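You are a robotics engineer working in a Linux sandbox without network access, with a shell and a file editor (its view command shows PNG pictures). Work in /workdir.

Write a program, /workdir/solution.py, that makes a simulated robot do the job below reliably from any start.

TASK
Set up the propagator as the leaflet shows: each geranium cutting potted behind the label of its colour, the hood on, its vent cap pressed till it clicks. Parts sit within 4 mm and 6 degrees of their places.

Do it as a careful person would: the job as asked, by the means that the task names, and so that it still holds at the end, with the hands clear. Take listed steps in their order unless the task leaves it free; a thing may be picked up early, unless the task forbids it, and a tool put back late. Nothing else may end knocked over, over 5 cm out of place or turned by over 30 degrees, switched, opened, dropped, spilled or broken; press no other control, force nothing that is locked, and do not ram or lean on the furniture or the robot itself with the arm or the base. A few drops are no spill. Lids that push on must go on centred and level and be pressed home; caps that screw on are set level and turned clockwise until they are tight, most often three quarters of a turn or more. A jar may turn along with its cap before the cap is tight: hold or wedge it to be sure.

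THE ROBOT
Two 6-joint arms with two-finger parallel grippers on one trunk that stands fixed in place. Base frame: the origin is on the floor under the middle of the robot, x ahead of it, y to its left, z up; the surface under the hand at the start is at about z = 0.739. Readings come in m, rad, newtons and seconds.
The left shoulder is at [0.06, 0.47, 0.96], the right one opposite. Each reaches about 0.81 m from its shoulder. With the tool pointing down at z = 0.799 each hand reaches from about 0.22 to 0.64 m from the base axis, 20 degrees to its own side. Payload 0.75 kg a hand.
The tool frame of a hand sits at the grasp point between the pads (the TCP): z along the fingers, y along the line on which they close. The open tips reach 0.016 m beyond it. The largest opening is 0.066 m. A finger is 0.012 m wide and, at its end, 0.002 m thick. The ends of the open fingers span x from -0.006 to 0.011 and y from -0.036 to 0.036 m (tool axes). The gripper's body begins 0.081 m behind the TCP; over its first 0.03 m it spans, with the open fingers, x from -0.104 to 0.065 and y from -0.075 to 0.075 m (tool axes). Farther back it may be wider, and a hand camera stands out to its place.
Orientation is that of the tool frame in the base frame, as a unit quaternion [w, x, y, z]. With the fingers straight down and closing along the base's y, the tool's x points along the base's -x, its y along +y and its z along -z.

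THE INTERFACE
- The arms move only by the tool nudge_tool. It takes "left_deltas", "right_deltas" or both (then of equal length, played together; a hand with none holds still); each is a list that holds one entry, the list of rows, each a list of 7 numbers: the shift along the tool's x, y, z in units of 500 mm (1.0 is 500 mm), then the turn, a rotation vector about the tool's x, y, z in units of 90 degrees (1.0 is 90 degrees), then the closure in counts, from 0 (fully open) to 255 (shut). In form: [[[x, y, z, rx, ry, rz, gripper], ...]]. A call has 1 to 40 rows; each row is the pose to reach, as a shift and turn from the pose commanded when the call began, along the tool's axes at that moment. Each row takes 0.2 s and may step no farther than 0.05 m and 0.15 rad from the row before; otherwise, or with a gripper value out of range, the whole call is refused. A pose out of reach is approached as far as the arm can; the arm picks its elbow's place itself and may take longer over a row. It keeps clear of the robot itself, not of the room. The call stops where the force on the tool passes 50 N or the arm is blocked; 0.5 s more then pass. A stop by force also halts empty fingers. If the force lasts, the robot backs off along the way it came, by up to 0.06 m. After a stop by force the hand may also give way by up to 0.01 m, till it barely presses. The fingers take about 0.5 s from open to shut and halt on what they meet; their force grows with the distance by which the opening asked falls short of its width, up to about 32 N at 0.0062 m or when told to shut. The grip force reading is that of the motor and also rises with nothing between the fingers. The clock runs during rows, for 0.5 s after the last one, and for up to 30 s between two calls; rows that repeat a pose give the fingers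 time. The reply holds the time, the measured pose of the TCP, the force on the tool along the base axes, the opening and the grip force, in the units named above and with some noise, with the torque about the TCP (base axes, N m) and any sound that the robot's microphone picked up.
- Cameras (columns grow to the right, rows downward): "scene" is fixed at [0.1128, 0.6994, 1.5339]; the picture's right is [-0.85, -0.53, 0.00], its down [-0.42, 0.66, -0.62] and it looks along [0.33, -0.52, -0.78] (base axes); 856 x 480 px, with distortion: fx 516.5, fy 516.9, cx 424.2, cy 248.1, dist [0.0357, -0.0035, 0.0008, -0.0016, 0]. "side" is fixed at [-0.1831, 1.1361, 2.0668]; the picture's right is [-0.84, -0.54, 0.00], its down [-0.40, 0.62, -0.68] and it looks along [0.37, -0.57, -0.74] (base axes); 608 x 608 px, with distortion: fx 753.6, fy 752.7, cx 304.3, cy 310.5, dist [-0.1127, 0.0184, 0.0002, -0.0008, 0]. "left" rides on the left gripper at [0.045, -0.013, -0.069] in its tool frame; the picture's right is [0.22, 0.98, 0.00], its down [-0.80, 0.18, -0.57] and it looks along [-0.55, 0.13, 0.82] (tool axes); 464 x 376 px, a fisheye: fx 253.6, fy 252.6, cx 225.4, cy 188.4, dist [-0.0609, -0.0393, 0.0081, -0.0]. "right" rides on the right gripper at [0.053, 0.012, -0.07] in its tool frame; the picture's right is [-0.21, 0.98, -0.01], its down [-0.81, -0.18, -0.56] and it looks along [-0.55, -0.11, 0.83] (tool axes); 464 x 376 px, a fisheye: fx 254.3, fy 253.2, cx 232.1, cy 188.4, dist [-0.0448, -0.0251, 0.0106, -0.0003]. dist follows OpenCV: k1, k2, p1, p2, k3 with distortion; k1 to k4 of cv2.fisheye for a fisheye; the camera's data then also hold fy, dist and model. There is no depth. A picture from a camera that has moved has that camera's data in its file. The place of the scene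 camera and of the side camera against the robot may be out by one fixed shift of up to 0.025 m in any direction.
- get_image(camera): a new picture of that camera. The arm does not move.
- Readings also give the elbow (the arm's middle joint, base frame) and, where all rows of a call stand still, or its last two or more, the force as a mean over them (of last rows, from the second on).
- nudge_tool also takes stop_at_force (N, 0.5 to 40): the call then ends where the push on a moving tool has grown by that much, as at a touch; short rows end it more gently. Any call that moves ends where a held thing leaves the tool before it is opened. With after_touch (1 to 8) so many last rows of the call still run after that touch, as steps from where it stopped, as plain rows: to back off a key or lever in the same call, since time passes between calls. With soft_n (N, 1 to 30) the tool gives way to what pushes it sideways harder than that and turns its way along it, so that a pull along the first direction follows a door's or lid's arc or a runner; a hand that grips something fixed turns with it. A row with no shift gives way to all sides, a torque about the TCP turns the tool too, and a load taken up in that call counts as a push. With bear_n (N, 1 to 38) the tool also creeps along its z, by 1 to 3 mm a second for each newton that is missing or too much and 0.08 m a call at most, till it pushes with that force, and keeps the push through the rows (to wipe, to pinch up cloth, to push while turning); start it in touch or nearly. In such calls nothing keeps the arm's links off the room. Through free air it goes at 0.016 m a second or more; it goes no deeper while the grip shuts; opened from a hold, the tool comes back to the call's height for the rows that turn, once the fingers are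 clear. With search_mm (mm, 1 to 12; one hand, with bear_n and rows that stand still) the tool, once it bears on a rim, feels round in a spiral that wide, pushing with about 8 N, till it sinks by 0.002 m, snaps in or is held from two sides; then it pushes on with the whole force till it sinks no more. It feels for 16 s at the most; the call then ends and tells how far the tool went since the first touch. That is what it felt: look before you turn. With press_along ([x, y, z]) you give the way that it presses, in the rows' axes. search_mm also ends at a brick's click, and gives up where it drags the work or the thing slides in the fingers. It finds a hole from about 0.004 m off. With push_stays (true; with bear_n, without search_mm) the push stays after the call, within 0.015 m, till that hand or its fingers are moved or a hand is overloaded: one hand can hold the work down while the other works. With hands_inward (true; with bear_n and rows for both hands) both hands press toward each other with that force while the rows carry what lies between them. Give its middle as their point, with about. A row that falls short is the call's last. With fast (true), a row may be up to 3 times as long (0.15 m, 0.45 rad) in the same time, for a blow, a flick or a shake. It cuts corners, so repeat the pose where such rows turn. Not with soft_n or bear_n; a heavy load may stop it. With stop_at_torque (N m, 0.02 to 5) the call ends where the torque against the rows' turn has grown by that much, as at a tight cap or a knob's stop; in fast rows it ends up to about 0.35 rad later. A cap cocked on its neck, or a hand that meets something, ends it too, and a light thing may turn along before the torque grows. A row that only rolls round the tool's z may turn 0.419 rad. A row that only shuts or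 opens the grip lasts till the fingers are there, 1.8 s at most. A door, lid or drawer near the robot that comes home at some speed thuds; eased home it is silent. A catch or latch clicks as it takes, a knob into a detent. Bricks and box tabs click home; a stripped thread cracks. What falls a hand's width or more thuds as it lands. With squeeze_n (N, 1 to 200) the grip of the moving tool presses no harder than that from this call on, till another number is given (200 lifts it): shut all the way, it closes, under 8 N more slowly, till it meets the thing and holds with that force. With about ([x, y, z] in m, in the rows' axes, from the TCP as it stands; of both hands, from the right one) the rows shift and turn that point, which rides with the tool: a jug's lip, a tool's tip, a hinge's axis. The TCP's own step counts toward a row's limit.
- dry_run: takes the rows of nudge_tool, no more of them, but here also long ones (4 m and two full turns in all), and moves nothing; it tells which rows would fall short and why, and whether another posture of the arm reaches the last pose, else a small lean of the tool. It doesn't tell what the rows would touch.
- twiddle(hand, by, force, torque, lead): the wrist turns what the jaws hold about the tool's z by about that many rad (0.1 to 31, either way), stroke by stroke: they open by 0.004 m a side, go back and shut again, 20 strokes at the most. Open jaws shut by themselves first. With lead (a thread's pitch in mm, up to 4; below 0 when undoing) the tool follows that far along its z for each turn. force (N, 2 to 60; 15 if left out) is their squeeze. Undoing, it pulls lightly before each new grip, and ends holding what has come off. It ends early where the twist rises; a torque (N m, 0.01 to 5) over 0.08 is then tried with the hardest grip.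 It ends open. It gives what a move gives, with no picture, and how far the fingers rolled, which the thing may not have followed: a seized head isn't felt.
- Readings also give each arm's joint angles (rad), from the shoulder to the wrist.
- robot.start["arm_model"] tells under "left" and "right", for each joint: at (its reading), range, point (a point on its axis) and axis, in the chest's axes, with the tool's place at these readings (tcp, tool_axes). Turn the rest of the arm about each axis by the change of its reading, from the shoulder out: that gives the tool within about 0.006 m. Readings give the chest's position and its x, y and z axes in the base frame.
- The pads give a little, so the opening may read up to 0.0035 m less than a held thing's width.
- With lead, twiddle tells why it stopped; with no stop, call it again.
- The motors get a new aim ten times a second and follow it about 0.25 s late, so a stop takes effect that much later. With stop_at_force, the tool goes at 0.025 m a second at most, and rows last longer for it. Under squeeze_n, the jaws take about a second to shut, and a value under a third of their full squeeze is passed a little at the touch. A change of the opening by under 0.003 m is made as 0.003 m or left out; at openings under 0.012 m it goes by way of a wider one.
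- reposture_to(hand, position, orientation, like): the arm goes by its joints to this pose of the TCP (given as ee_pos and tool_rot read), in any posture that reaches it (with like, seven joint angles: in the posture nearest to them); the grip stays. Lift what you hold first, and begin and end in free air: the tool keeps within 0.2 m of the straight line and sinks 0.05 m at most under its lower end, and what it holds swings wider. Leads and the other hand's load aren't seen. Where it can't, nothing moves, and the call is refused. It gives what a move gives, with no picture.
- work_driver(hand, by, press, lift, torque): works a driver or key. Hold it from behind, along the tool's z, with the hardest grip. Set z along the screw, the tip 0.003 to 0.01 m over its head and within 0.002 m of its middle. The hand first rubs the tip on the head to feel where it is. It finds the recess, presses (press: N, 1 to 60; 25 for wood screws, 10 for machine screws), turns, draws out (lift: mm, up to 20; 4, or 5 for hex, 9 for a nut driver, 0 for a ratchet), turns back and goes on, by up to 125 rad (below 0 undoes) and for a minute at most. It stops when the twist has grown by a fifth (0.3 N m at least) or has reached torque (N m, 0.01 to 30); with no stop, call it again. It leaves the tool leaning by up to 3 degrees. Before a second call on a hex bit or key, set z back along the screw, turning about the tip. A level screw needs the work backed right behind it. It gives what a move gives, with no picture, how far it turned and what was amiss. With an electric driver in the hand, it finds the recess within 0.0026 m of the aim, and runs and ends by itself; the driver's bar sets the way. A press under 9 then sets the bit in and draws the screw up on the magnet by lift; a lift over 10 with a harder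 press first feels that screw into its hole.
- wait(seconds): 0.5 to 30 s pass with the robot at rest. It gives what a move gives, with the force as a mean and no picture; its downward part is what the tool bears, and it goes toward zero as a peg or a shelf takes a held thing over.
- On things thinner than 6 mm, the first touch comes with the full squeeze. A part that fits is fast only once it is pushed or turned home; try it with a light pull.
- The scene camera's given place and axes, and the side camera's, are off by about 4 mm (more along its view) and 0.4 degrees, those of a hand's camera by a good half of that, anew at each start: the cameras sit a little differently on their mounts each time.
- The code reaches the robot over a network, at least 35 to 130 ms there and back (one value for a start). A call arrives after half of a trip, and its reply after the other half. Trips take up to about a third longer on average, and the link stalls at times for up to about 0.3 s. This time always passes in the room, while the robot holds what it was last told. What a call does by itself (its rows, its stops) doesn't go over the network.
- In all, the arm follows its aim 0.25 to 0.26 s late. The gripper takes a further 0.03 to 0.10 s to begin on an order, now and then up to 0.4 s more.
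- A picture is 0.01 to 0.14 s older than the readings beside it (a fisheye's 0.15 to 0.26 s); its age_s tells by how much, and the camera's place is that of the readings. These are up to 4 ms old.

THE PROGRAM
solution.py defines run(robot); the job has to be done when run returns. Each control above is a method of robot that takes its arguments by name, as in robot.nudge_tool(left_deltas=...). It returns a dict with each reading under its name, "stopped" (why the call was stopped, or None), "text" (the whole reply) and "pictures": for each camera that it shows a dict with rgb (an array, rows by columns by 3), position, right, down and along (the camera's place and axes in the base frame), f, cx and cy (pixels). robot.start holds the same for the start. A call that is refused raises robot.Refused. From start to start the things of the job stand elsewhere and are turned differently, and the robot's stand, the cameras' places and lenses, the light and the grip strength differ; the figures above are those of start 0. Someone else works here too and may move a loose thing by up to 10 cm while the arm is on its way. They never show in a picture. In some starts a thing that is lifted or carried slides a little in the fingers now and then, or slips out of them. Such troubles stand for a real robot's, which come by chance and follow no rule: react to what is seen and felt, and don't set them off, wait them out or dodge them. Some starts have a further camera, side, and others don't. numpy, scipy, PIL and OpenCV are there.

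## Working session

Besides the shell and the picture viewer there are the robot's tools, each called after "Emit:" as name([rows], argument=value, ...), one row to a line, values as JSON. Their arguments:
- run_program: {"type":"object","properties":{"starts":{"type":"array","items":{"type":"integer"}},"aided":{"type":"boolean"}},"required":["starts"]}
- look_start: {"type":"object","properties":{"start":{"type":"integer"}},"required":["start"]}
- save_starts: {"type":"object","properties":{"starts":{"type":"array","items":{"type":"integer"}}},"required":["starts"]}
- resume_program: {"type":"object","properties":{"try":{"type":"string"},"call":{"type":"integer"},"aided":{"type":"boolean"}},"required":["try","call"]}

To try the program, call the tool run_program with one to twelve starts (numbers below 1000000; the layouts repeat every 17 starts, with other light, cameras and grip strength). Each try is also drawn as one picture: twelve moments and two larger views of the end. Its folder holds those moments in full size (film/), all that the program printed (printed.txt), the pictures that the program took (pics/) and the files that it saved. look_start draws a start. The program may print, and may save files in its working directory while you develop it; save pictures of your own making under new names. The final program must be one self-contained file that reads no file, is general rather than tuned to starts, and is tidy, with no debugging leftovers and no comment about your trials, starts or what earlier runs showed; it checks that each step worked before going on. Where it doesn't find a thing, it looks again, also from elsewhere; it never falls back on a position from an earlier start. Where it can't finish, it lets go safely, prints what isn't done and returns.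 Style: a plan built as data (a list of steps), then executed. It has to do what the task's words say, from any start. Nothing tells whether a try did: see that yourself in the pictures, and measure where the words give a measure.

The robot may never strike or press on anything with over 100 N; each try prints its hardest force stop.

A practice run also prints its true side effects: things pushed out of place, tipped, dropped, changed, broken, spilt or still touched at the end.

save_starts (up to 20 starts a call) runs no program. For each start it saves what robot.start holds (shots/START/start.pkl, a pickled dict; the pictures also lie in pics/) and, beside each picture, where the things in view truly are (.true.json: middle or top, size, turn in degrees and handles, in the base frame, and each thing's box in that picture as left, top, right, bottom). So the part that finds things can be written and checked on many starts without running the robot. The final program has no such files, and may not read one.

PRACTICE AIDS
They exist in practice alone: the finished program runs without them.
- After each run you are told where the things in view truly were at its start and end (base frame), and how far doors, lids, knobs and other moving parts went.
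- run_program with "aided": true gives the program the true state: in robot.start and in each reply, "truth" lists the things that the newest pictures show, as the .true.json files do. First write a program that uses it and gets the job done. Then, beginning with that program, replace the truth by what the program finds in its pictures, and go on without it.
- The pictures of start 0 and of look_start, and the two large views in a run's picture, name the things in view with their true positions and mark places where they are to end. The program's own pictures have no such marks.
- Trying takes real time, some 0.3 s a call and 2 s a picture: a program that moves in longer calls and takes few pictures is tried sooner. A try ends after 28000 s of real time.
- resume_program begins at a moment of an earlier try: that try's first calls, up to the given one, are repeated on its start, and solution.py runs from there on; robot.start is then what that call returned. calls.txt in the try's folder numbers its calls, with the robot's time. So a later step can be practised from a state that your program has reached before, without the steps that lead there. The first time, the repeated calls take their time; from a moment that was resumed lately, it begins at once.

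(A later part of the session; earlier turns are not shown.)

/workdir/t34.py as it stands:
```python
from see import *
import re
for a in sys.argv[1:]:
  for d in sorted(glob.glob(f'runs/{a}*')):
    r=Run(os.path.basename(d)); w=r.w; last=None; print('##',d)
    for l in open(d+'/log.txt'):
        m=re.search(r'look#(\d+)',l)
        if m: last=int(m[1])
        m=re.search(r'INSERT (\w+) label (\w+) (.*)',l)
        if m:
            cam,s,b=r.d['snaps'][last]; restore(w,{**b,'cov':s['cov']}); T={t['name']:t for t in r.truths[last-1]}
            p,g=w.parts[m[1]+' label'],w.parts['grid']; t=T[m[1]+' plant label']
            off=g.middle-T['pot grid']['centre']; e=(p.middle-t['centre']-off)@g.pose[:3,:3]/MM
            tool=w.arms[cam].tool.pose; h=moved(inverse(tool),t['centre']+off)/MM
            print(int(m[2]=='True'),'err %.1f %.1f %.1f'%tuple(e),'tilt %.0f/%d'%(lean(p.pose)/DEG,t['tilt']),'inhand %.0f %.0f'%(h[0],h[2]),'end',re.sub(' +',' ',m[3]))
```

```bash
cd /workdir; grep -h TRY runs/040*/log.txt runs/041*/log.txt | sed 's/.*TRY //;s/ [^ ]*,[34][0-9]\b//g' | cut -c1-170; python t34.py 040 041 | cut -d' ' -f3-5 | tr '\n' '|'
```

```text
1 -1,2.8,27 -4,1.0,27 -2,-1.1,23 0,-0.2,23 0,-1.2,22 1,-2.5,19 -2,-1.8,18 -3,-0.6,11 0,-0.2,1
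1 -2,2.6,27 -3,1.8,27 -3,2.0,27 -2,-1.8,24 1,-2.6,23 1,-1.5,21 1,-1.4,19 -1,-1.6,19 -1,0.2,11 0,1.9,3
1 -3,2.8,27 -3,1.6,27 -2,1.2,27 -3,1.4,28 -3,1.0,27 -1,-2.4,26 0,-3.5,23 0,-3.2,21 1,-2.0,21 1,-0.7,20 -1,0.3,20 1,0.2,12 0,0.1,2
1 -3,2.9,27 -3,2.1,27 -3,2.0,27 -3,1.1,28 -2,0.0,27 -1,-0.2,27 -1,-1.0,27 -0,-3.6,22 0,-3.1,20 1,-1.4,20 2,-0.8,20 -1,0.3,20 -0,0.2,12 0,0.3,3
1 -3,2.3,26 -2,0.5,26 -2,0.6,26 -2,0.7,26 -3,0.4,26 -0,-1.1,25 -2,-1.7,25 -1,-2.3,22 1,-1.8,20 2,-1.1,20 1,-0.1,21 -1,0.4,21 0,1.1,13 0,1.6,4
1 -3,3.1,27 -3,0.3,27 -2,-2.0,22 1,-2.0,20 1,-2.2,21 2,-0.7,20 -2,-0.7,19 -1,0.7,12 1,1.6,4
1 -1,2.6,26 -3,1.0,26 -2,1.8,26 -2,-1.9,24 1,-1.5,21 1,-2.4,21 2,-1.4,21 -2,-0.6,19 0,0.6,12 -0,1.5,4
1 -2,-0.3,22 0,0.3,22 1,-2.4,21 1,-1.5,19 -1,-0.5,18 0,0.2,12 0,0.3,3
1 -2,4.4,27 -3,0.4,27 -3,1.0,27 -2,1.3,27 -2,1.1,27 -1,-2.2,26 -1,-2.4,23 1,-2.3,21 1,-2.1,21 1,-1.9,20 -1,-0.7,19 -0,-1.6,11 -0,-0.2,1
1 -2,3.2,27 -1,3.3,27 -4,-2.3,26 -1,-2.7,22 -0,-2.2,21 1,-2.0,21 1,-0.8,21 -2,-0.4,19 -1,-0.1,11 1,-0.2,2
1 -2,2.8,26 -1,0.9,26 -2,1.8,26 -4,-1.4,25 -1,-1.4,23 0,-1.7,21 2,-1.8,20 2,-1.1,21 -1,0.3,20 -0,0.6,12 0,1.5,4
1 -3,0.4,23 0,-0.3,22 2,-1.9,22 2,-0.5,19 -1,-0.6,19 -0,0.7,11 -0,0.9,4
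1 -3,2.8,26 -2,0.6,23 0,-0.2,24 0,-0.5,24 0,-1.0,22 -1,-0.7,17 -0,1.7,13 -1,-0.1,5
0 -3,2.4,28 -2,3.1,26 -2,-0.3,26 -1,-0.0,24 -1,-1.1,24 0,1.7,27 1,1.2,28 -2,0.1,27
0 -3,0.8,23 -1,0.5,25 1,0.5,26 2,1.4,26 -3,1.5,26
1 -3,0.4,25 -3,1.5,26 -1,0.5,25 -4,-0.7,26 -4,-1.2,25 -1,-0.6,26 -1,0.9,26 -2,1.0,26 -4,-1.2,25 -3,-0.9,26 0,-0.7,26 -1,2.3,26 -4,-0.1,25 -2,-0.1,25 -1,-2.0,23 -1,-1.8,23
0 -3,1.9,26 -3,0.8,26 -2,0.0,25 -2,-0.7,24 -3,-1.5,24 -2,-1.4,24 -0,-0.5,26 -3,2.7,26
1 -3,2.8,25 -2,0.9,25 -2,-0.2,25 -2,-0.7,25 -1,0.1,28 -1,0.2,26 -4,-0.6,25 -2,1.5,25 -1,-0.4,25 -2,-2.1,24 -0,-0.8,25 -1,0.2,25 -1,-0.2,25 1,-1.7,21 -0,-1.9,13 -0,-1.1,2
0 -3,0.3,25 -3,1.1,25 -2,1.0,25 -2,0.4,25 1,0.2,25 1,0.8,25 2,0.7,25 -0,0.6,25
0 -3,0.1,24 -0,1.4,24 1,0.3,24 0,0.4,24 -0,-0.9,25 2,2.3,23
1 -0,-0.9,20 -0,-1.4,18 -0,-0.5,22 1,-1.0,21 -1,0.0,18 -1,-1.3,12 -0,-0.7,2
0 -2,0.1,24 -2,0.1,25 -1,-0.2,25 1,0.7,26 -3,1.1,26
0 -2,1.8,25 -0,-2.4,28 0,-1.0,22 1,-0.2,22 1,-2.3,19 0,0.4,21 0,-1.4,19 1,-2.2,12 1,1.8,8
0 -2,-0.8,20 -1,0.1,24 1,-1.6,21 2,-0.4,17 -2,0.2,20 1,1.4,12 2,2.3,13
|0.4 0.1 -1.1|-0.3 0.0 -0.9|0.0 0.4 -1.2|0.6 1.0 -0.4|0.7 0.0 -2.4|1.1 -0.4 -1.1|0.6 -0.2 -1.7|0.9 -0.1 -1.4|0.8 0.3 -0.9|0.7 0.4 -1.1|1.2 -0.2 -2.3|0.6 -0.1 -2.8||0.9 0.9 0.9|0.7 0.8 -0.5|1.2 0.2 -0.8|0.8 1.1 -1.8|1.1 1.1 -1.5|1.4 0.6 -2.1|1.6 0.7 -2.4|2.4 0.5 -3.0|-1.1 -0.0 -0.9|-0.3 0.7 -2.5|-0.4 -0.8 -2.2|9.6 2.6 -13.8|
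```

```bash
cd /workdir && wc -l src/*.py && ls
```

```text
  105 src/10_geometry.py
  134 src/20_solids.py
  103 src/25_kit.py
   80 src/30_picture.py
  102 src/40_world.py
  207 src/45_fitting.py
  285 src/50_arm.py
  214 src/55_scene.py
  146 src/60_survey.py
  190 src/65_lookout.py
  136 src/70_handling.py
  274 src/75_worker.py
   70 src/80_plan.py
 2046 total
ba.out
ba.py
ba2.py
baf.py
cal1.py
cal_002_start0.pkl
cal_003_start14.pkl
cal_003_start15.pkl
cal_003_start2.pkl
carve.py
crop.py
dev.py
devlib.py
drop.py
ed.py
ex1.py
ex10.py
ex11.py
ex12.py
ex13.py
ex2.py
ex3.py
ex4.py
ex5.py
ex6.py
ex7.py
ex8.py
ex9.py
fake.py
gaps.py
hist.py
kerr.py
kerr2.py
kin.py
lg.sh
lr.sh
mk.sh
mkd.sh
mont.py
off.py
pics
rs.sh
rs2.sh
runs
sect.py
see.py
shots
sm.py
solution.py
solution_031.py
sp.pkl
sp2.pkl
src
src_029
src_031
start0
sup.py
t1.py
t10.py
t11.py
t12.py
t13.py
t14.py
t15.py
t16.py
t17.py
t18.py
t19.py
t2.py
t20.py
t21.py
t22.py
t23.py
t24.py
t25.py
t26.py
t27.py
t28.py
t29.py
t3.py
t30.py
t31.py
t32.py
t33.py
t34.py
t4.py
t5.py
t6.py
t7.py
t8.py
t9.py
v
```

```bash
cd /workdir && cat src/70_handling.py src/75_worker.py src/80_plan.py
```

```text
# ---------------------------------------------------------------- choosing how to hold and carry a part

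PITCHES = np.array([0, 7, -7, 14, -14, 21, -21, 28, -28, 34, 40, 45, 50, 55, 60, 65, 70]) * DEG
TURNING_PITCHES = np.array([90, -90, 45, -45, 35, -35, 55, -55, 70, -70, 110, -110, 130, -130, 20, -20, 180]) * DEG
PAD_DEPTH = 4 * MM
DETOUR = 10.0
ROOM_BEHIND = 0.03  # how much nearer to the leaflet a part may be slid


@dataclass
class Seat:
    """Where a part is to go: on which parent, and at what pose on it in a kit of the nominal size."""
    parent: object
    local: np.ndarray

    def pose(self, world):
        scale = world.size if isinstance(self.parent, Part) else 1
        return self.parent.pose @ pose(self.local[:3, 3] * scale, self.local[:3, :3])

    def height_of(self, part):
        """How far the highest point of a part's foot is above the seat."""
        return moved(inverse(self.pose(part.world)) @ part.pose, part.foot())[:, 2].max()


@dataclass
class Hold:
    cost: float
    arm: Arm = None
    grip: Grip = None
    tool: np.ndarray = None  # in the part's frame
    seat: Seat = None


def awkwardness(arm, tool, gap, obstacles):
    """The cost of a tool pose: tilt, nearness to the joints' limits and to other things. Infinite if it can't be had."""
    leeway = min(arm.leeway(tool), arm.leeway(raised(tool, 0.06)))
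    if leeway < 0.02:
        return math.inf
    parts = hand_parts(tool, gap)
    room = clearance(parts, obstacles)
    body, *fingers = ((lowest([part]) - arm.world.table.pose[2, 3]) / MM for part in parts)
    room = min(room, body)
    if room < 1.5 or min(fingers) < -8:
        return math.inf
    tilt = math.pi - lean(tool)
    stretch = max(0.0, np.linalg.norm(moved(tool, -Z * HAND) - arm.shoulder[:3, 3]) - 0.5)
    return ((tilt / 0.4) ** 2 + (stretch / 0.035) ** 2 + (max(0.0, 0.25 - leeway) / 0.12) ** 2 + (6 / room) ** 2
            + 0.04 * arm.joints_for(tool)[5] ** 2)


def choose_hold(world, part, start, seat, bound=math.inf, foreseen=()):
    """The easiest way to take a part at a pose and let it go at a seat, if there is one that costs less than a bound."""
    to_come = [(other.shape, other_seat.pose(world) @ inverse(other.pose) @ other.model) for other, other_seat in foreseen]
    around_start, around_goal = (world.obstacles(part, each, *dict(foreseen)) + to_come for each in (part.parent, seat.parent))
    goal = raised(seat.pose(world), part.kind.release * MM * isinstance(seat.parent, Part))
    pitches = PITCHES if is_upright(start) and is_upright(goal) else TURNING_PITCHES
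    best = Hold(bound)
    for grip, pitch, arm in itertools.product(part.kind.grips, pitches, world.arms.values()):
        if grip.drawback + 2 * (pitch / 0.4) ** 2 * (pitches is PITCHES) >= best.cost:
            continue
        plain = hand_pose(np.array(grip.point) * MM * world.size, grip.yaw * DEG, pitch) @ pose(Z * PAD_DEPTH)
        tools = [each @ plain for each in part.turns()]
        leaving = grip.drawback + min(awkwardness(arm, goal @ tool, grip.parting * MM, around_goal) for tool in tools)
        for tool in tools if leaving < best.cost else ():
            strain = max(0.0, arm.overhang(start @ tool) - part.kind.overhang) / 0.003
            cost = leaving + strain + awkwardness(arm, start @ tool, grip.opening * MM, around_start)
            if cost < best.cost:
                best = Hold(cost, arm, grip, tool, seat)
    return best


def stopovers(world, part):
    """A few free places on the table where a part can be put down to be taken anew."""
    shoulders = np.array([arm.shoulder[:2, 3] for arm in world.arms.values()])
    spots = np.indices(np.array(MAP_CELLS) // 5).reshape(2, -1).T * 5 * CELL + MAP_CORNER
    reaches = np.linalg.norm(spots[:, None] - shoulders, axis=2)
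    rests = [turn(Z * heading(part.pose)) @ part.rest()] * (part.kind is not LABEL)
    if not is_upright(part.pose) and part.kind.tumbles:
        rests += [turn(Z * yaw * DEG) @ part.rest(part.kind.tumbles[0]) for yaw in range(0, 360, 60)]
    obstacles = world.obstacles(part)

    def is_free(seat, room):
        model = in_mm(seat.pose(world))
        overhang = (moved(model, part.shape.corners)[:, :2] @ world.tabletop[:, :2].T + world.tabletop[:, 2]).max()
        return overhang < -0.015 * (part.kind is not HOOD) and clearance([(part.shape, model)], obstacles, room) >= room

    for rest, remoteness, room in itertools.product(rests, (reaches.max(1), *abs(reaches.T - 0.4)), (25, 60)):
        seats = (Seat(world.table, pose([*spot, rest[2, 3] * world.size], rest[:3, :3])) for spot in spots[remoteness.argsort()])
        yield from itertools.islice((seat for seat in seats if is_free(seat, room)), 1)


def choose_route(world, part, seat, detour=DETOUR, foreseen=()):
    """The hold with which a part starts for its seat: directly, or toward a stopover if that is worth the detour."""
    best = choose_hold(world, part, part.pose, seat, foreseen=foreseen)
    bound = best.cost - detour
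    for stop in stopovers(world, part) if best.cost > DETOUR + 3 else ():
        first = choose_hold(world, part, part.pose, stop, bound)
        if first.arm:
            second = choose_hold(world, part, stop.pose(world), seat, bound - first.cost, foreseen)
            if second.arm:
                best, bound = first, first.cost + second.cost
    return best


def choose_slide(world, arm):
    """Tool poses that slide the held part over the table until it can be lifted, or as near to that as there is room."""
    part, tool, obstacles = arm.held, arm.tool.pose, world.obstacles()
    middle, model, base = part.middle, part.model, world.parts["base"]

    def shift(cell):
        return pose(middle + np.r_[cell[:2], 0] * 0.012, rotation(Z * cell[2] * 3 * DEG)) @ pose(-middle)

    def room(cell):
        """All round, toward the leaflet, and toward the base, whose lip would catch a rising rim."""
        load = [(part.shape, shift(cell) @ model)]
        return np.array([clearance(load + hand_parts(shift(cell) @ tool, arm.gap), obstacles, 7),
                         -moved(shift(cell) @ model, part.shape.corners)[:, 0].max(),
                         clearance(load, [(base.shape, base.model)], 18)])

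    here = (0, 0, 0)
    needed = room(here) - [0, ROOM_BEHIND, 0]
    first = best = (arm.overhang(tool), [here])
    frontier, seen = [first], {here}
    while frontier and best[0] > part.kind.overhang:
        overhang, path = heapq.heappop(frontier)
        *can_pass, can_rise = room(path[-1]) >= needed
        if all(can_pass) and overhang < first[0] + 0.015:
            if can_rise:
                best = min(best, (overhang, path))
            for cell in set(itertools.product(*(range(each - 1, each + 2) for each in path[-1]))) - seen:
                seen.add(cell)
                if cell[1] <= 22 and abs(cell[2]) <= 6 and arm.leeway(shift(cell) @ tool) > 0:
                    heapq.heappush(frontier, (arm.overhang(shift(cell) @ tool), path + [cell]))
    return [shift(cell) @ tool for cell in best[1]]


# ---------------------------------------------------------------- taking and seating parts

CORNERS = np.array([(1, 1, 1), (-1, -1, 1), (1, -1, 1), (-1, 1, 1)])
BERTH = 2 * MM  # by which a label is kept off the rack's rail: a jolt to the rack would topple the others
SLOT_MOUTH = 28  # mm above a label's seat
PRESSES = (8, 14, 20, 26, 32, 38)


class Worker:
    def __init__(self, world):
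        self.world = world
        self.lookout = Lookout(world)
        self.hold = self.origin = None

    def take(self, part, hold):
        """Grip a part and lift it, unless it turns out to have moved."""
        world, arm = self.world, hold.arm
        aside = world.off_groove(part)
        berth = unit(aside) * BERTH * (np.linalg.norm(aside) > 6 * MM)

        def short_of_it(distance):
            tool = part.pose @ hold.tool
            sunk = world.table.pose[2, 3] - 2 * MM - lowest(hand_parts(tool, 0))
            return pose(berth + Z * max(0.0, sunk)) @ tool @ pose(-Z * distance * MM)

        def has_moved(doubt):
            before = part.middle
            self.lookout.check(world.picture(arm.side), part, doubt)
            return np.linalg.norm(part.middle - before) > (4 + 3 * doubt) * MM

        world.make_room(arm)
        arm.open_to(WIDEST)
        arm.travel(arm.facing(part.middle, short_of_it(0), 0.22))
        if has_moved(4):
            return
        arm.open_to(hold.grip.opening * MM)
        arm.travel(short_of_it(60))
        if has_moved(1):
            return
        arm.follow([short_of_it(22)])
        if has_moved(1):
            return
        for distance in (9, 0):
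            arm.follow([short_of_it(distance)], GENTLE)
        arm.shut(part.kind.squeeze)
        if not -5 < arm.gap / MM - hold.grip.width * world.size < 3 or arm.gap < 0.7 * MM:
            part.lose()
            raise Trouble(f"the fingers missed the {part.name}")
        shortfall = (inverse(arm.tool.pose) @ part.pose @ hold.tool)[:3, 3] * [1, 0, 1]
        self.hold, arm.held = hold, part
        for each in world.arms.values():
            each.clicked = False
        self.origin = Seat(world.table, inverse(world.table.pose) @ part.pose)
        part.put(arm.tool, pose(shortfall) @ inverse(hold.tool), np.zeros(6))
        slide = choose_slide(world, arm)
        if len(slide) > 1:
            self.origin.local = slide[-1] @ inverse(slide[0]) @ self.origin.local
            arm.follow(slide, GENTLE, touching=True)
        arm.follow([pose(3 * berth + Z * height) @ slide[-1] for height in (0.01, 0.04)], GENTLE)
        self.watch(3)

    def watch(self, doubt, target=None):
        """Look at the held part, and at what is to take it."""
        arm = self.hold.arm
        picture = self.world.picture(arm.side)
        if target:
            self.lookout.check(picture, target.root(), doubt)
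        if arm.held.kind is not CUTTING:
            arm.held.doubt(doubt / 2, doubt)
            self.world.track(picture, arm.held)

    def tool_for(self, goal):
        arm = self.hold.arm
        return goal @ inverse(arm.held.pose) @ arm.tool.pose

    def insert(self, facing, attempt):
        """Lower the held part into its seat along its way in. True if it went home."""
        world, arm, seat = self.world, self.hold.arm, self.hold.seat
        part, kind = arm.held, arm.held.kind
        axes = turn(Z * heading(inverse(part.pose) @ arm.tool.pose) * (kind.turns == ROUND))
        extent = np.r_[part.foot()[:, :2].max(0), 0]

        def goal(corner, height, along=0.0, across=0.0, cant_along=0.0, cant_across=0.0):
            cant = rotation(np.cross(Z, corner * (cant_along, cant_across, 0)) * DEG)
            place = corner * (along, across, height) * MM * world.size
            return seat.pose(world) @ facing @ axes @ pose(place + corner * extent, cant) @ pose(-corner * extent) @ axes.T

        def move(speed, *stages):
            arm.follow([pose(trim) @ self.tool_for(goal(leading, *stage)) for stage in stages], speed, touching=True)

        def miss(stage):
            return moved((part.pose - goal(leading, *stage)) @ axes, leading * extent)

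        def steer(stage):
            if kind.probes:
                trim[:2] = np.clip(trim - 0.8 * miss(stage), -8 * MM, 8 * MM)[:2]

        def over_mouth():
            return moved(inverse(goal(leading, SLOT_MOUTH)) @ part.pose, part.foot())[:, 2].min()

        hover, *sweep = kind.way_in
        corners = sorted(CORNERS, key=lambda corner: -arm.leeway(self.tool_for(goal(corner, *hover))))
        leading, trim = corners[attempt % 2], np.zeros(3)
        for gain in (0.7, 0.5, 0.4):
            move(GENTLE, (hover[0] + 14, *hover[1:]), hover)
            if kind in (LABEL, CAP):
                self.watch(0.15, seat.parent)
            trim -= gain * miss(hover)
            if np.abs(miss(hover) @ (part.pose @ axes)[:3, :2]).max() < kind.play * MM:
                break
        for stage in kind.probes:
            move(CREEP, stage)
            steer(stage)
            if over_mouth() < -3.2 * MM:
                break
            self.correct_depth(max(0.0, over_mouth()))
        deepest = trim[2] - kind.play * MM
        for stage in sweep:
            move(CREEP, stage)
            steer(stage)
            trim[2] = max(deepest, trim[2] - 0.7 * miss(stage)[2])
        level = kind.way_in[-1][0]
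        for height in np.linspace(level, kind.release, math.ceil((level - kind.release) / 10) + 1)[1:]:
            if kind.probes and over_mouth() > -2.5 * MM:
                return False
            move(GENTLE, (height,))
            steer((height,))
            if seat.height_of(part) > (height * world.size + 4.5) * MM:
                self.correct_depth(max(-4 * MM, over_mouth()) * bool(kind.probes))
                return False
        return True

    def correct_depth(self, excess):
        """Touch shows the held part to be lower than thought: it is off along the line of sight, where the camera can't tell."""
        arm = self.hold.arm
        sight = unit(arm.held.pose[:3, 3] - arm.camera().pose[:3, 3])
        arm.held.local = pose(sight @ arm.tool.pose[:3, :3] * excess / max(0.6, -sight[2])) @ arm.held.local

    def is_over(self, seat):
        distance, angle = gap_between(self.hold.arm.held.pose, seat.pose(self.world))
        return distance < 0.05 and angle < 0.3

    def deliver(self):
        world, hold = self.world, self.hold
        arm, part, seat = hold.arm, hold.arm.held, hold.seat
        obstacles = world.obstacles(part, seat.parent)

        def drawbacks(facing):
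            tool = self.tool_for(raised(seat.pose(world), part.kind.release * MM) @ facing)
            return awkwardness(arm, tool, hold.grip.parting * MM, obstacles), -arm.leeway(tool)

        def above(height):
            return self.tool_for(raised(seat.pose(world), height * MM) @ facing)

        facing = np.eye(4) if seat is self.origin else min(part.turns(), key=drawbacks)
        world.make_room(arm)
        if seat.parent is world.table:
            if not self.is_over(seat):
                arm.travel(above(25))
            self.watch(1)
            for height in (8, -1):
                arm.follow([above(height)], GENTLE, touching=height < 0)
        else:
            outlook = part.kind.way_in[0][0] + 30
            arm.travel(above(outlook))
            for attempt in range(6):
                self.watch(3 if attempt else 2, seat.parent)
                if self.insert(facing, attempt):
                    break
                if part.kind is HOOD and attempt == 2:  # it works loose in the fingers, and can rest on the lip meanwhile
                    break
                arm.follow([raised(arm.tool.pose, 0.02), above(outlook)])
            else:
                seat.parent.root().lose()
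                raise Trouble(f"the {part.name} doesn't go into its place")
        part.lay(seat.parent, seat.pose(world) @ facing)
        self.hold = arm.held = None
        arm.let_go(hold.grip.parting * MM)
        part.doubt(3, 3)
        self.lookout.confirm(arm, [part])

    def is_seated(self, part, seat):
        if part.parent is not seat.parent or not part.root().parent:
            return False
        off = inverse(seat.pose(self.world)) @ part.pose
        return max(math.hypot(*off[:2, 3]), seat.height_of(part)) < 4 * MM and lean(off) < 6 * DEG

    def survey(self):
        self.lookout.first_survey()
        return True

    def seat(self, part, seat):
        if not self.hold and not self.is_seated(part, seat):
            hold = choose_route(self.world, part, seat)
            if not hold.arm:
                part.lose()
                raise Trouble(f"no hand can get at the {part.name}")
            self.take(part, hold)
        if self.hold:
            self.deliver()
        return self.is_seated(part, seat)

    def stage(self, part, seat, foreseen):
        """Bring a part to a handier place if other parts, once seated, would stand in the way."""
        if not self.hold:
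            hold = choose_route(self.world, part, seat, 0, foreseen)
            if not hold.arm or hold.seat is seat:
                return True
            self.take(part, hold)
        if not self.hold:
            return False
        self.deliver()
        return True

    def inspect(self, part):
        """Look once more at a part and all that rides on it. What isn't seen there is lost, for the next steps to mend."""
        arm = min(self.world.arms.values(), key=lambda each: np.linalg.norm(each.shoulder[:3, 3] - part.middle))
        self.world.make_room(arm)
        arm.travel(arm.view(part.middle, distance=0.25))
        for each in part.family():
            each.doubt(2, 1)
        with contextlib.suppress(Trouble):
            self.lookout.confirm(arm, part.family())
        return True

    def press(self, part):
        """Press on the middle of a part with the shut fingertips, harder and harder until it clicks."""
        world = self.world

        def over(height, yaw, pitch):
            return hand_pose(moved(part.model, Z * part.shape.corners[:, 2].max()) + Z * height * MM, yaw, pitch)

        obstacles = world.obstacles(part)
        arm, *attitude = min(itertools.product(world.arms.values(), np.arange(0, 360, 15) * DEG, PITCHES),
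                             key=lambda way: awkwardness(way[0], over(0, *way[1:]), 0, obstacles))
        world.make_room(arm)
        arm.open_to(WIDEST)
        arm.travel(over(40, *attitude))
        part.doubt(1, 2)
        self.lookout.check(world.picture(arm.side), part.root(), 1)
        arm.shut(32)
        for height in (15, 3):
            arm.follow([over(height, *attitude)], GENTLE)
        arm.press_down(PRESSES)
        arm.travel(over(60, *attitude))
        arm.open_to(WIDEST)
        part.doubt(3, 3)
        self.lookout.confirm(arm, [part])
        return any(each.clicked for each in world.arms.values())

    def put_back(self):
        self.hold.seat = self.origin
        self.deliver()

    def withdraw(self):
        if self.hold:
            self.put_back()
        for arm in self.world.arms.values():
            arm.park()
        return True

    def recover(self):
        """Free the hands of what they no longer hold or couldn't lift, and look for what has gone astray."""
        if self.hold and self.hold.arm.gap / MM < max(0.7, self.hold.grip.width - 15):
            self.hold.arm.held.lose()
            self.hold.arm.held = self.hold = None
        if self.hold and self.is_over(self.origin):
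            self.put_back()
        for arm in self.world.arms.values():
            if not arm.held:
                arm.open_to(WIDEST)
        self.lookout.find_again()


# ---------------------------------------------------------------- the job

ATTEMPTS = 8


@dataclass
class Step:
    action: str  # a method of Worker, which tells whether the step is seen to be done
    arguments: tuple = ()

    def parts(self):
        return [each.parent if isinstance(each, Seat) else each for each in self.arguments[:2]]

    def __str__(self):
        return " ".join([self.action, *(part.name for part in self.parts()[:1])])


def make_plan(world):
    """The leaflet's steps. The labels that stand freest on the rack, and could topple, come first."""
    parts, row = world.parts, list(zip(LEAFLET_ORDER, PLACES))

    def on(part, parent, *place):
        return parts[part], Seat(parts[parent], pose(np.array(place) * MM))

    grid = on("grid", "base", 0, 0, 28)
    pots = [on(f"{colour} pot", "grid", x, POT_ROW, -20) for colour, x in row[::-1]]
    cuttings = [on(f"{colour} cutting", f"{colour} pot", 0, 0, 4.5) for colour, _ in row]
    labels = [on(f"{colour} label", "grid", x, LABEL_ROW, -20) for colour, x in row[::-1]]
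    labels.sort(key=lambda job: -np.linalg.norm(world.off_groove(job[0])))
    hood, cap = on("hood", "base", 0, 0, 40), on("cap", "hood", VENT, 0, 93)
    return [
        *(Step("seat", job) for job in (grid, *pots)),
        Step("stage", (*hood, cuttings)),
        *(Step("seat", job) for job in (*cuttings, *labels)),
        Step("stage", (*on("cap", "base", VENT, 0, 133), [hood])),
        Step("inspect", (parts["grid"],)),
        *(Step("seat", job) for job in (grid, *pots, *cuttings, *labels, hood)),
        Step("inspect", (parts["hood"],)),
        *(Step("seat", job) for job in (hood, cap)),
        Step("press", (parts["cap"],)),
    ]


def carry_out(worker, step):
    """Work at a step until it is seen to be done. False if that doesn't come about."""
    def is_ready():
        return all(part.root().parent for part in step.parts())

    troubled = False
    worker.lookout.vouched.clear()
    for _ in range(ATTEMPTS):
        try:
            if troubled or not is_ready():
                worker.recover()
            troubled = False
            if is_ready() and getattr(worker, step.action)(*step.arguments):
                return True
        except (Trouble, worker.world.robot.Refused) as trouble:
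            print(f"{step}: {trouble}")
            troubled = True
    return False


def run(robot):
    worker = Worker(World(robot))
    carry_out(worker, Step("survey"))
    plan = make_plan(worker.world)
    left_over = list(itertools.dropwhile(lambda step: carry_out(worker, step), plan))
    carry_out(worker, Step("withdraw"))
    print("Not done: " + ", ".join(dict.fromkeys(map(str, left_over))) if left_over else "The propagator is set up.")
```

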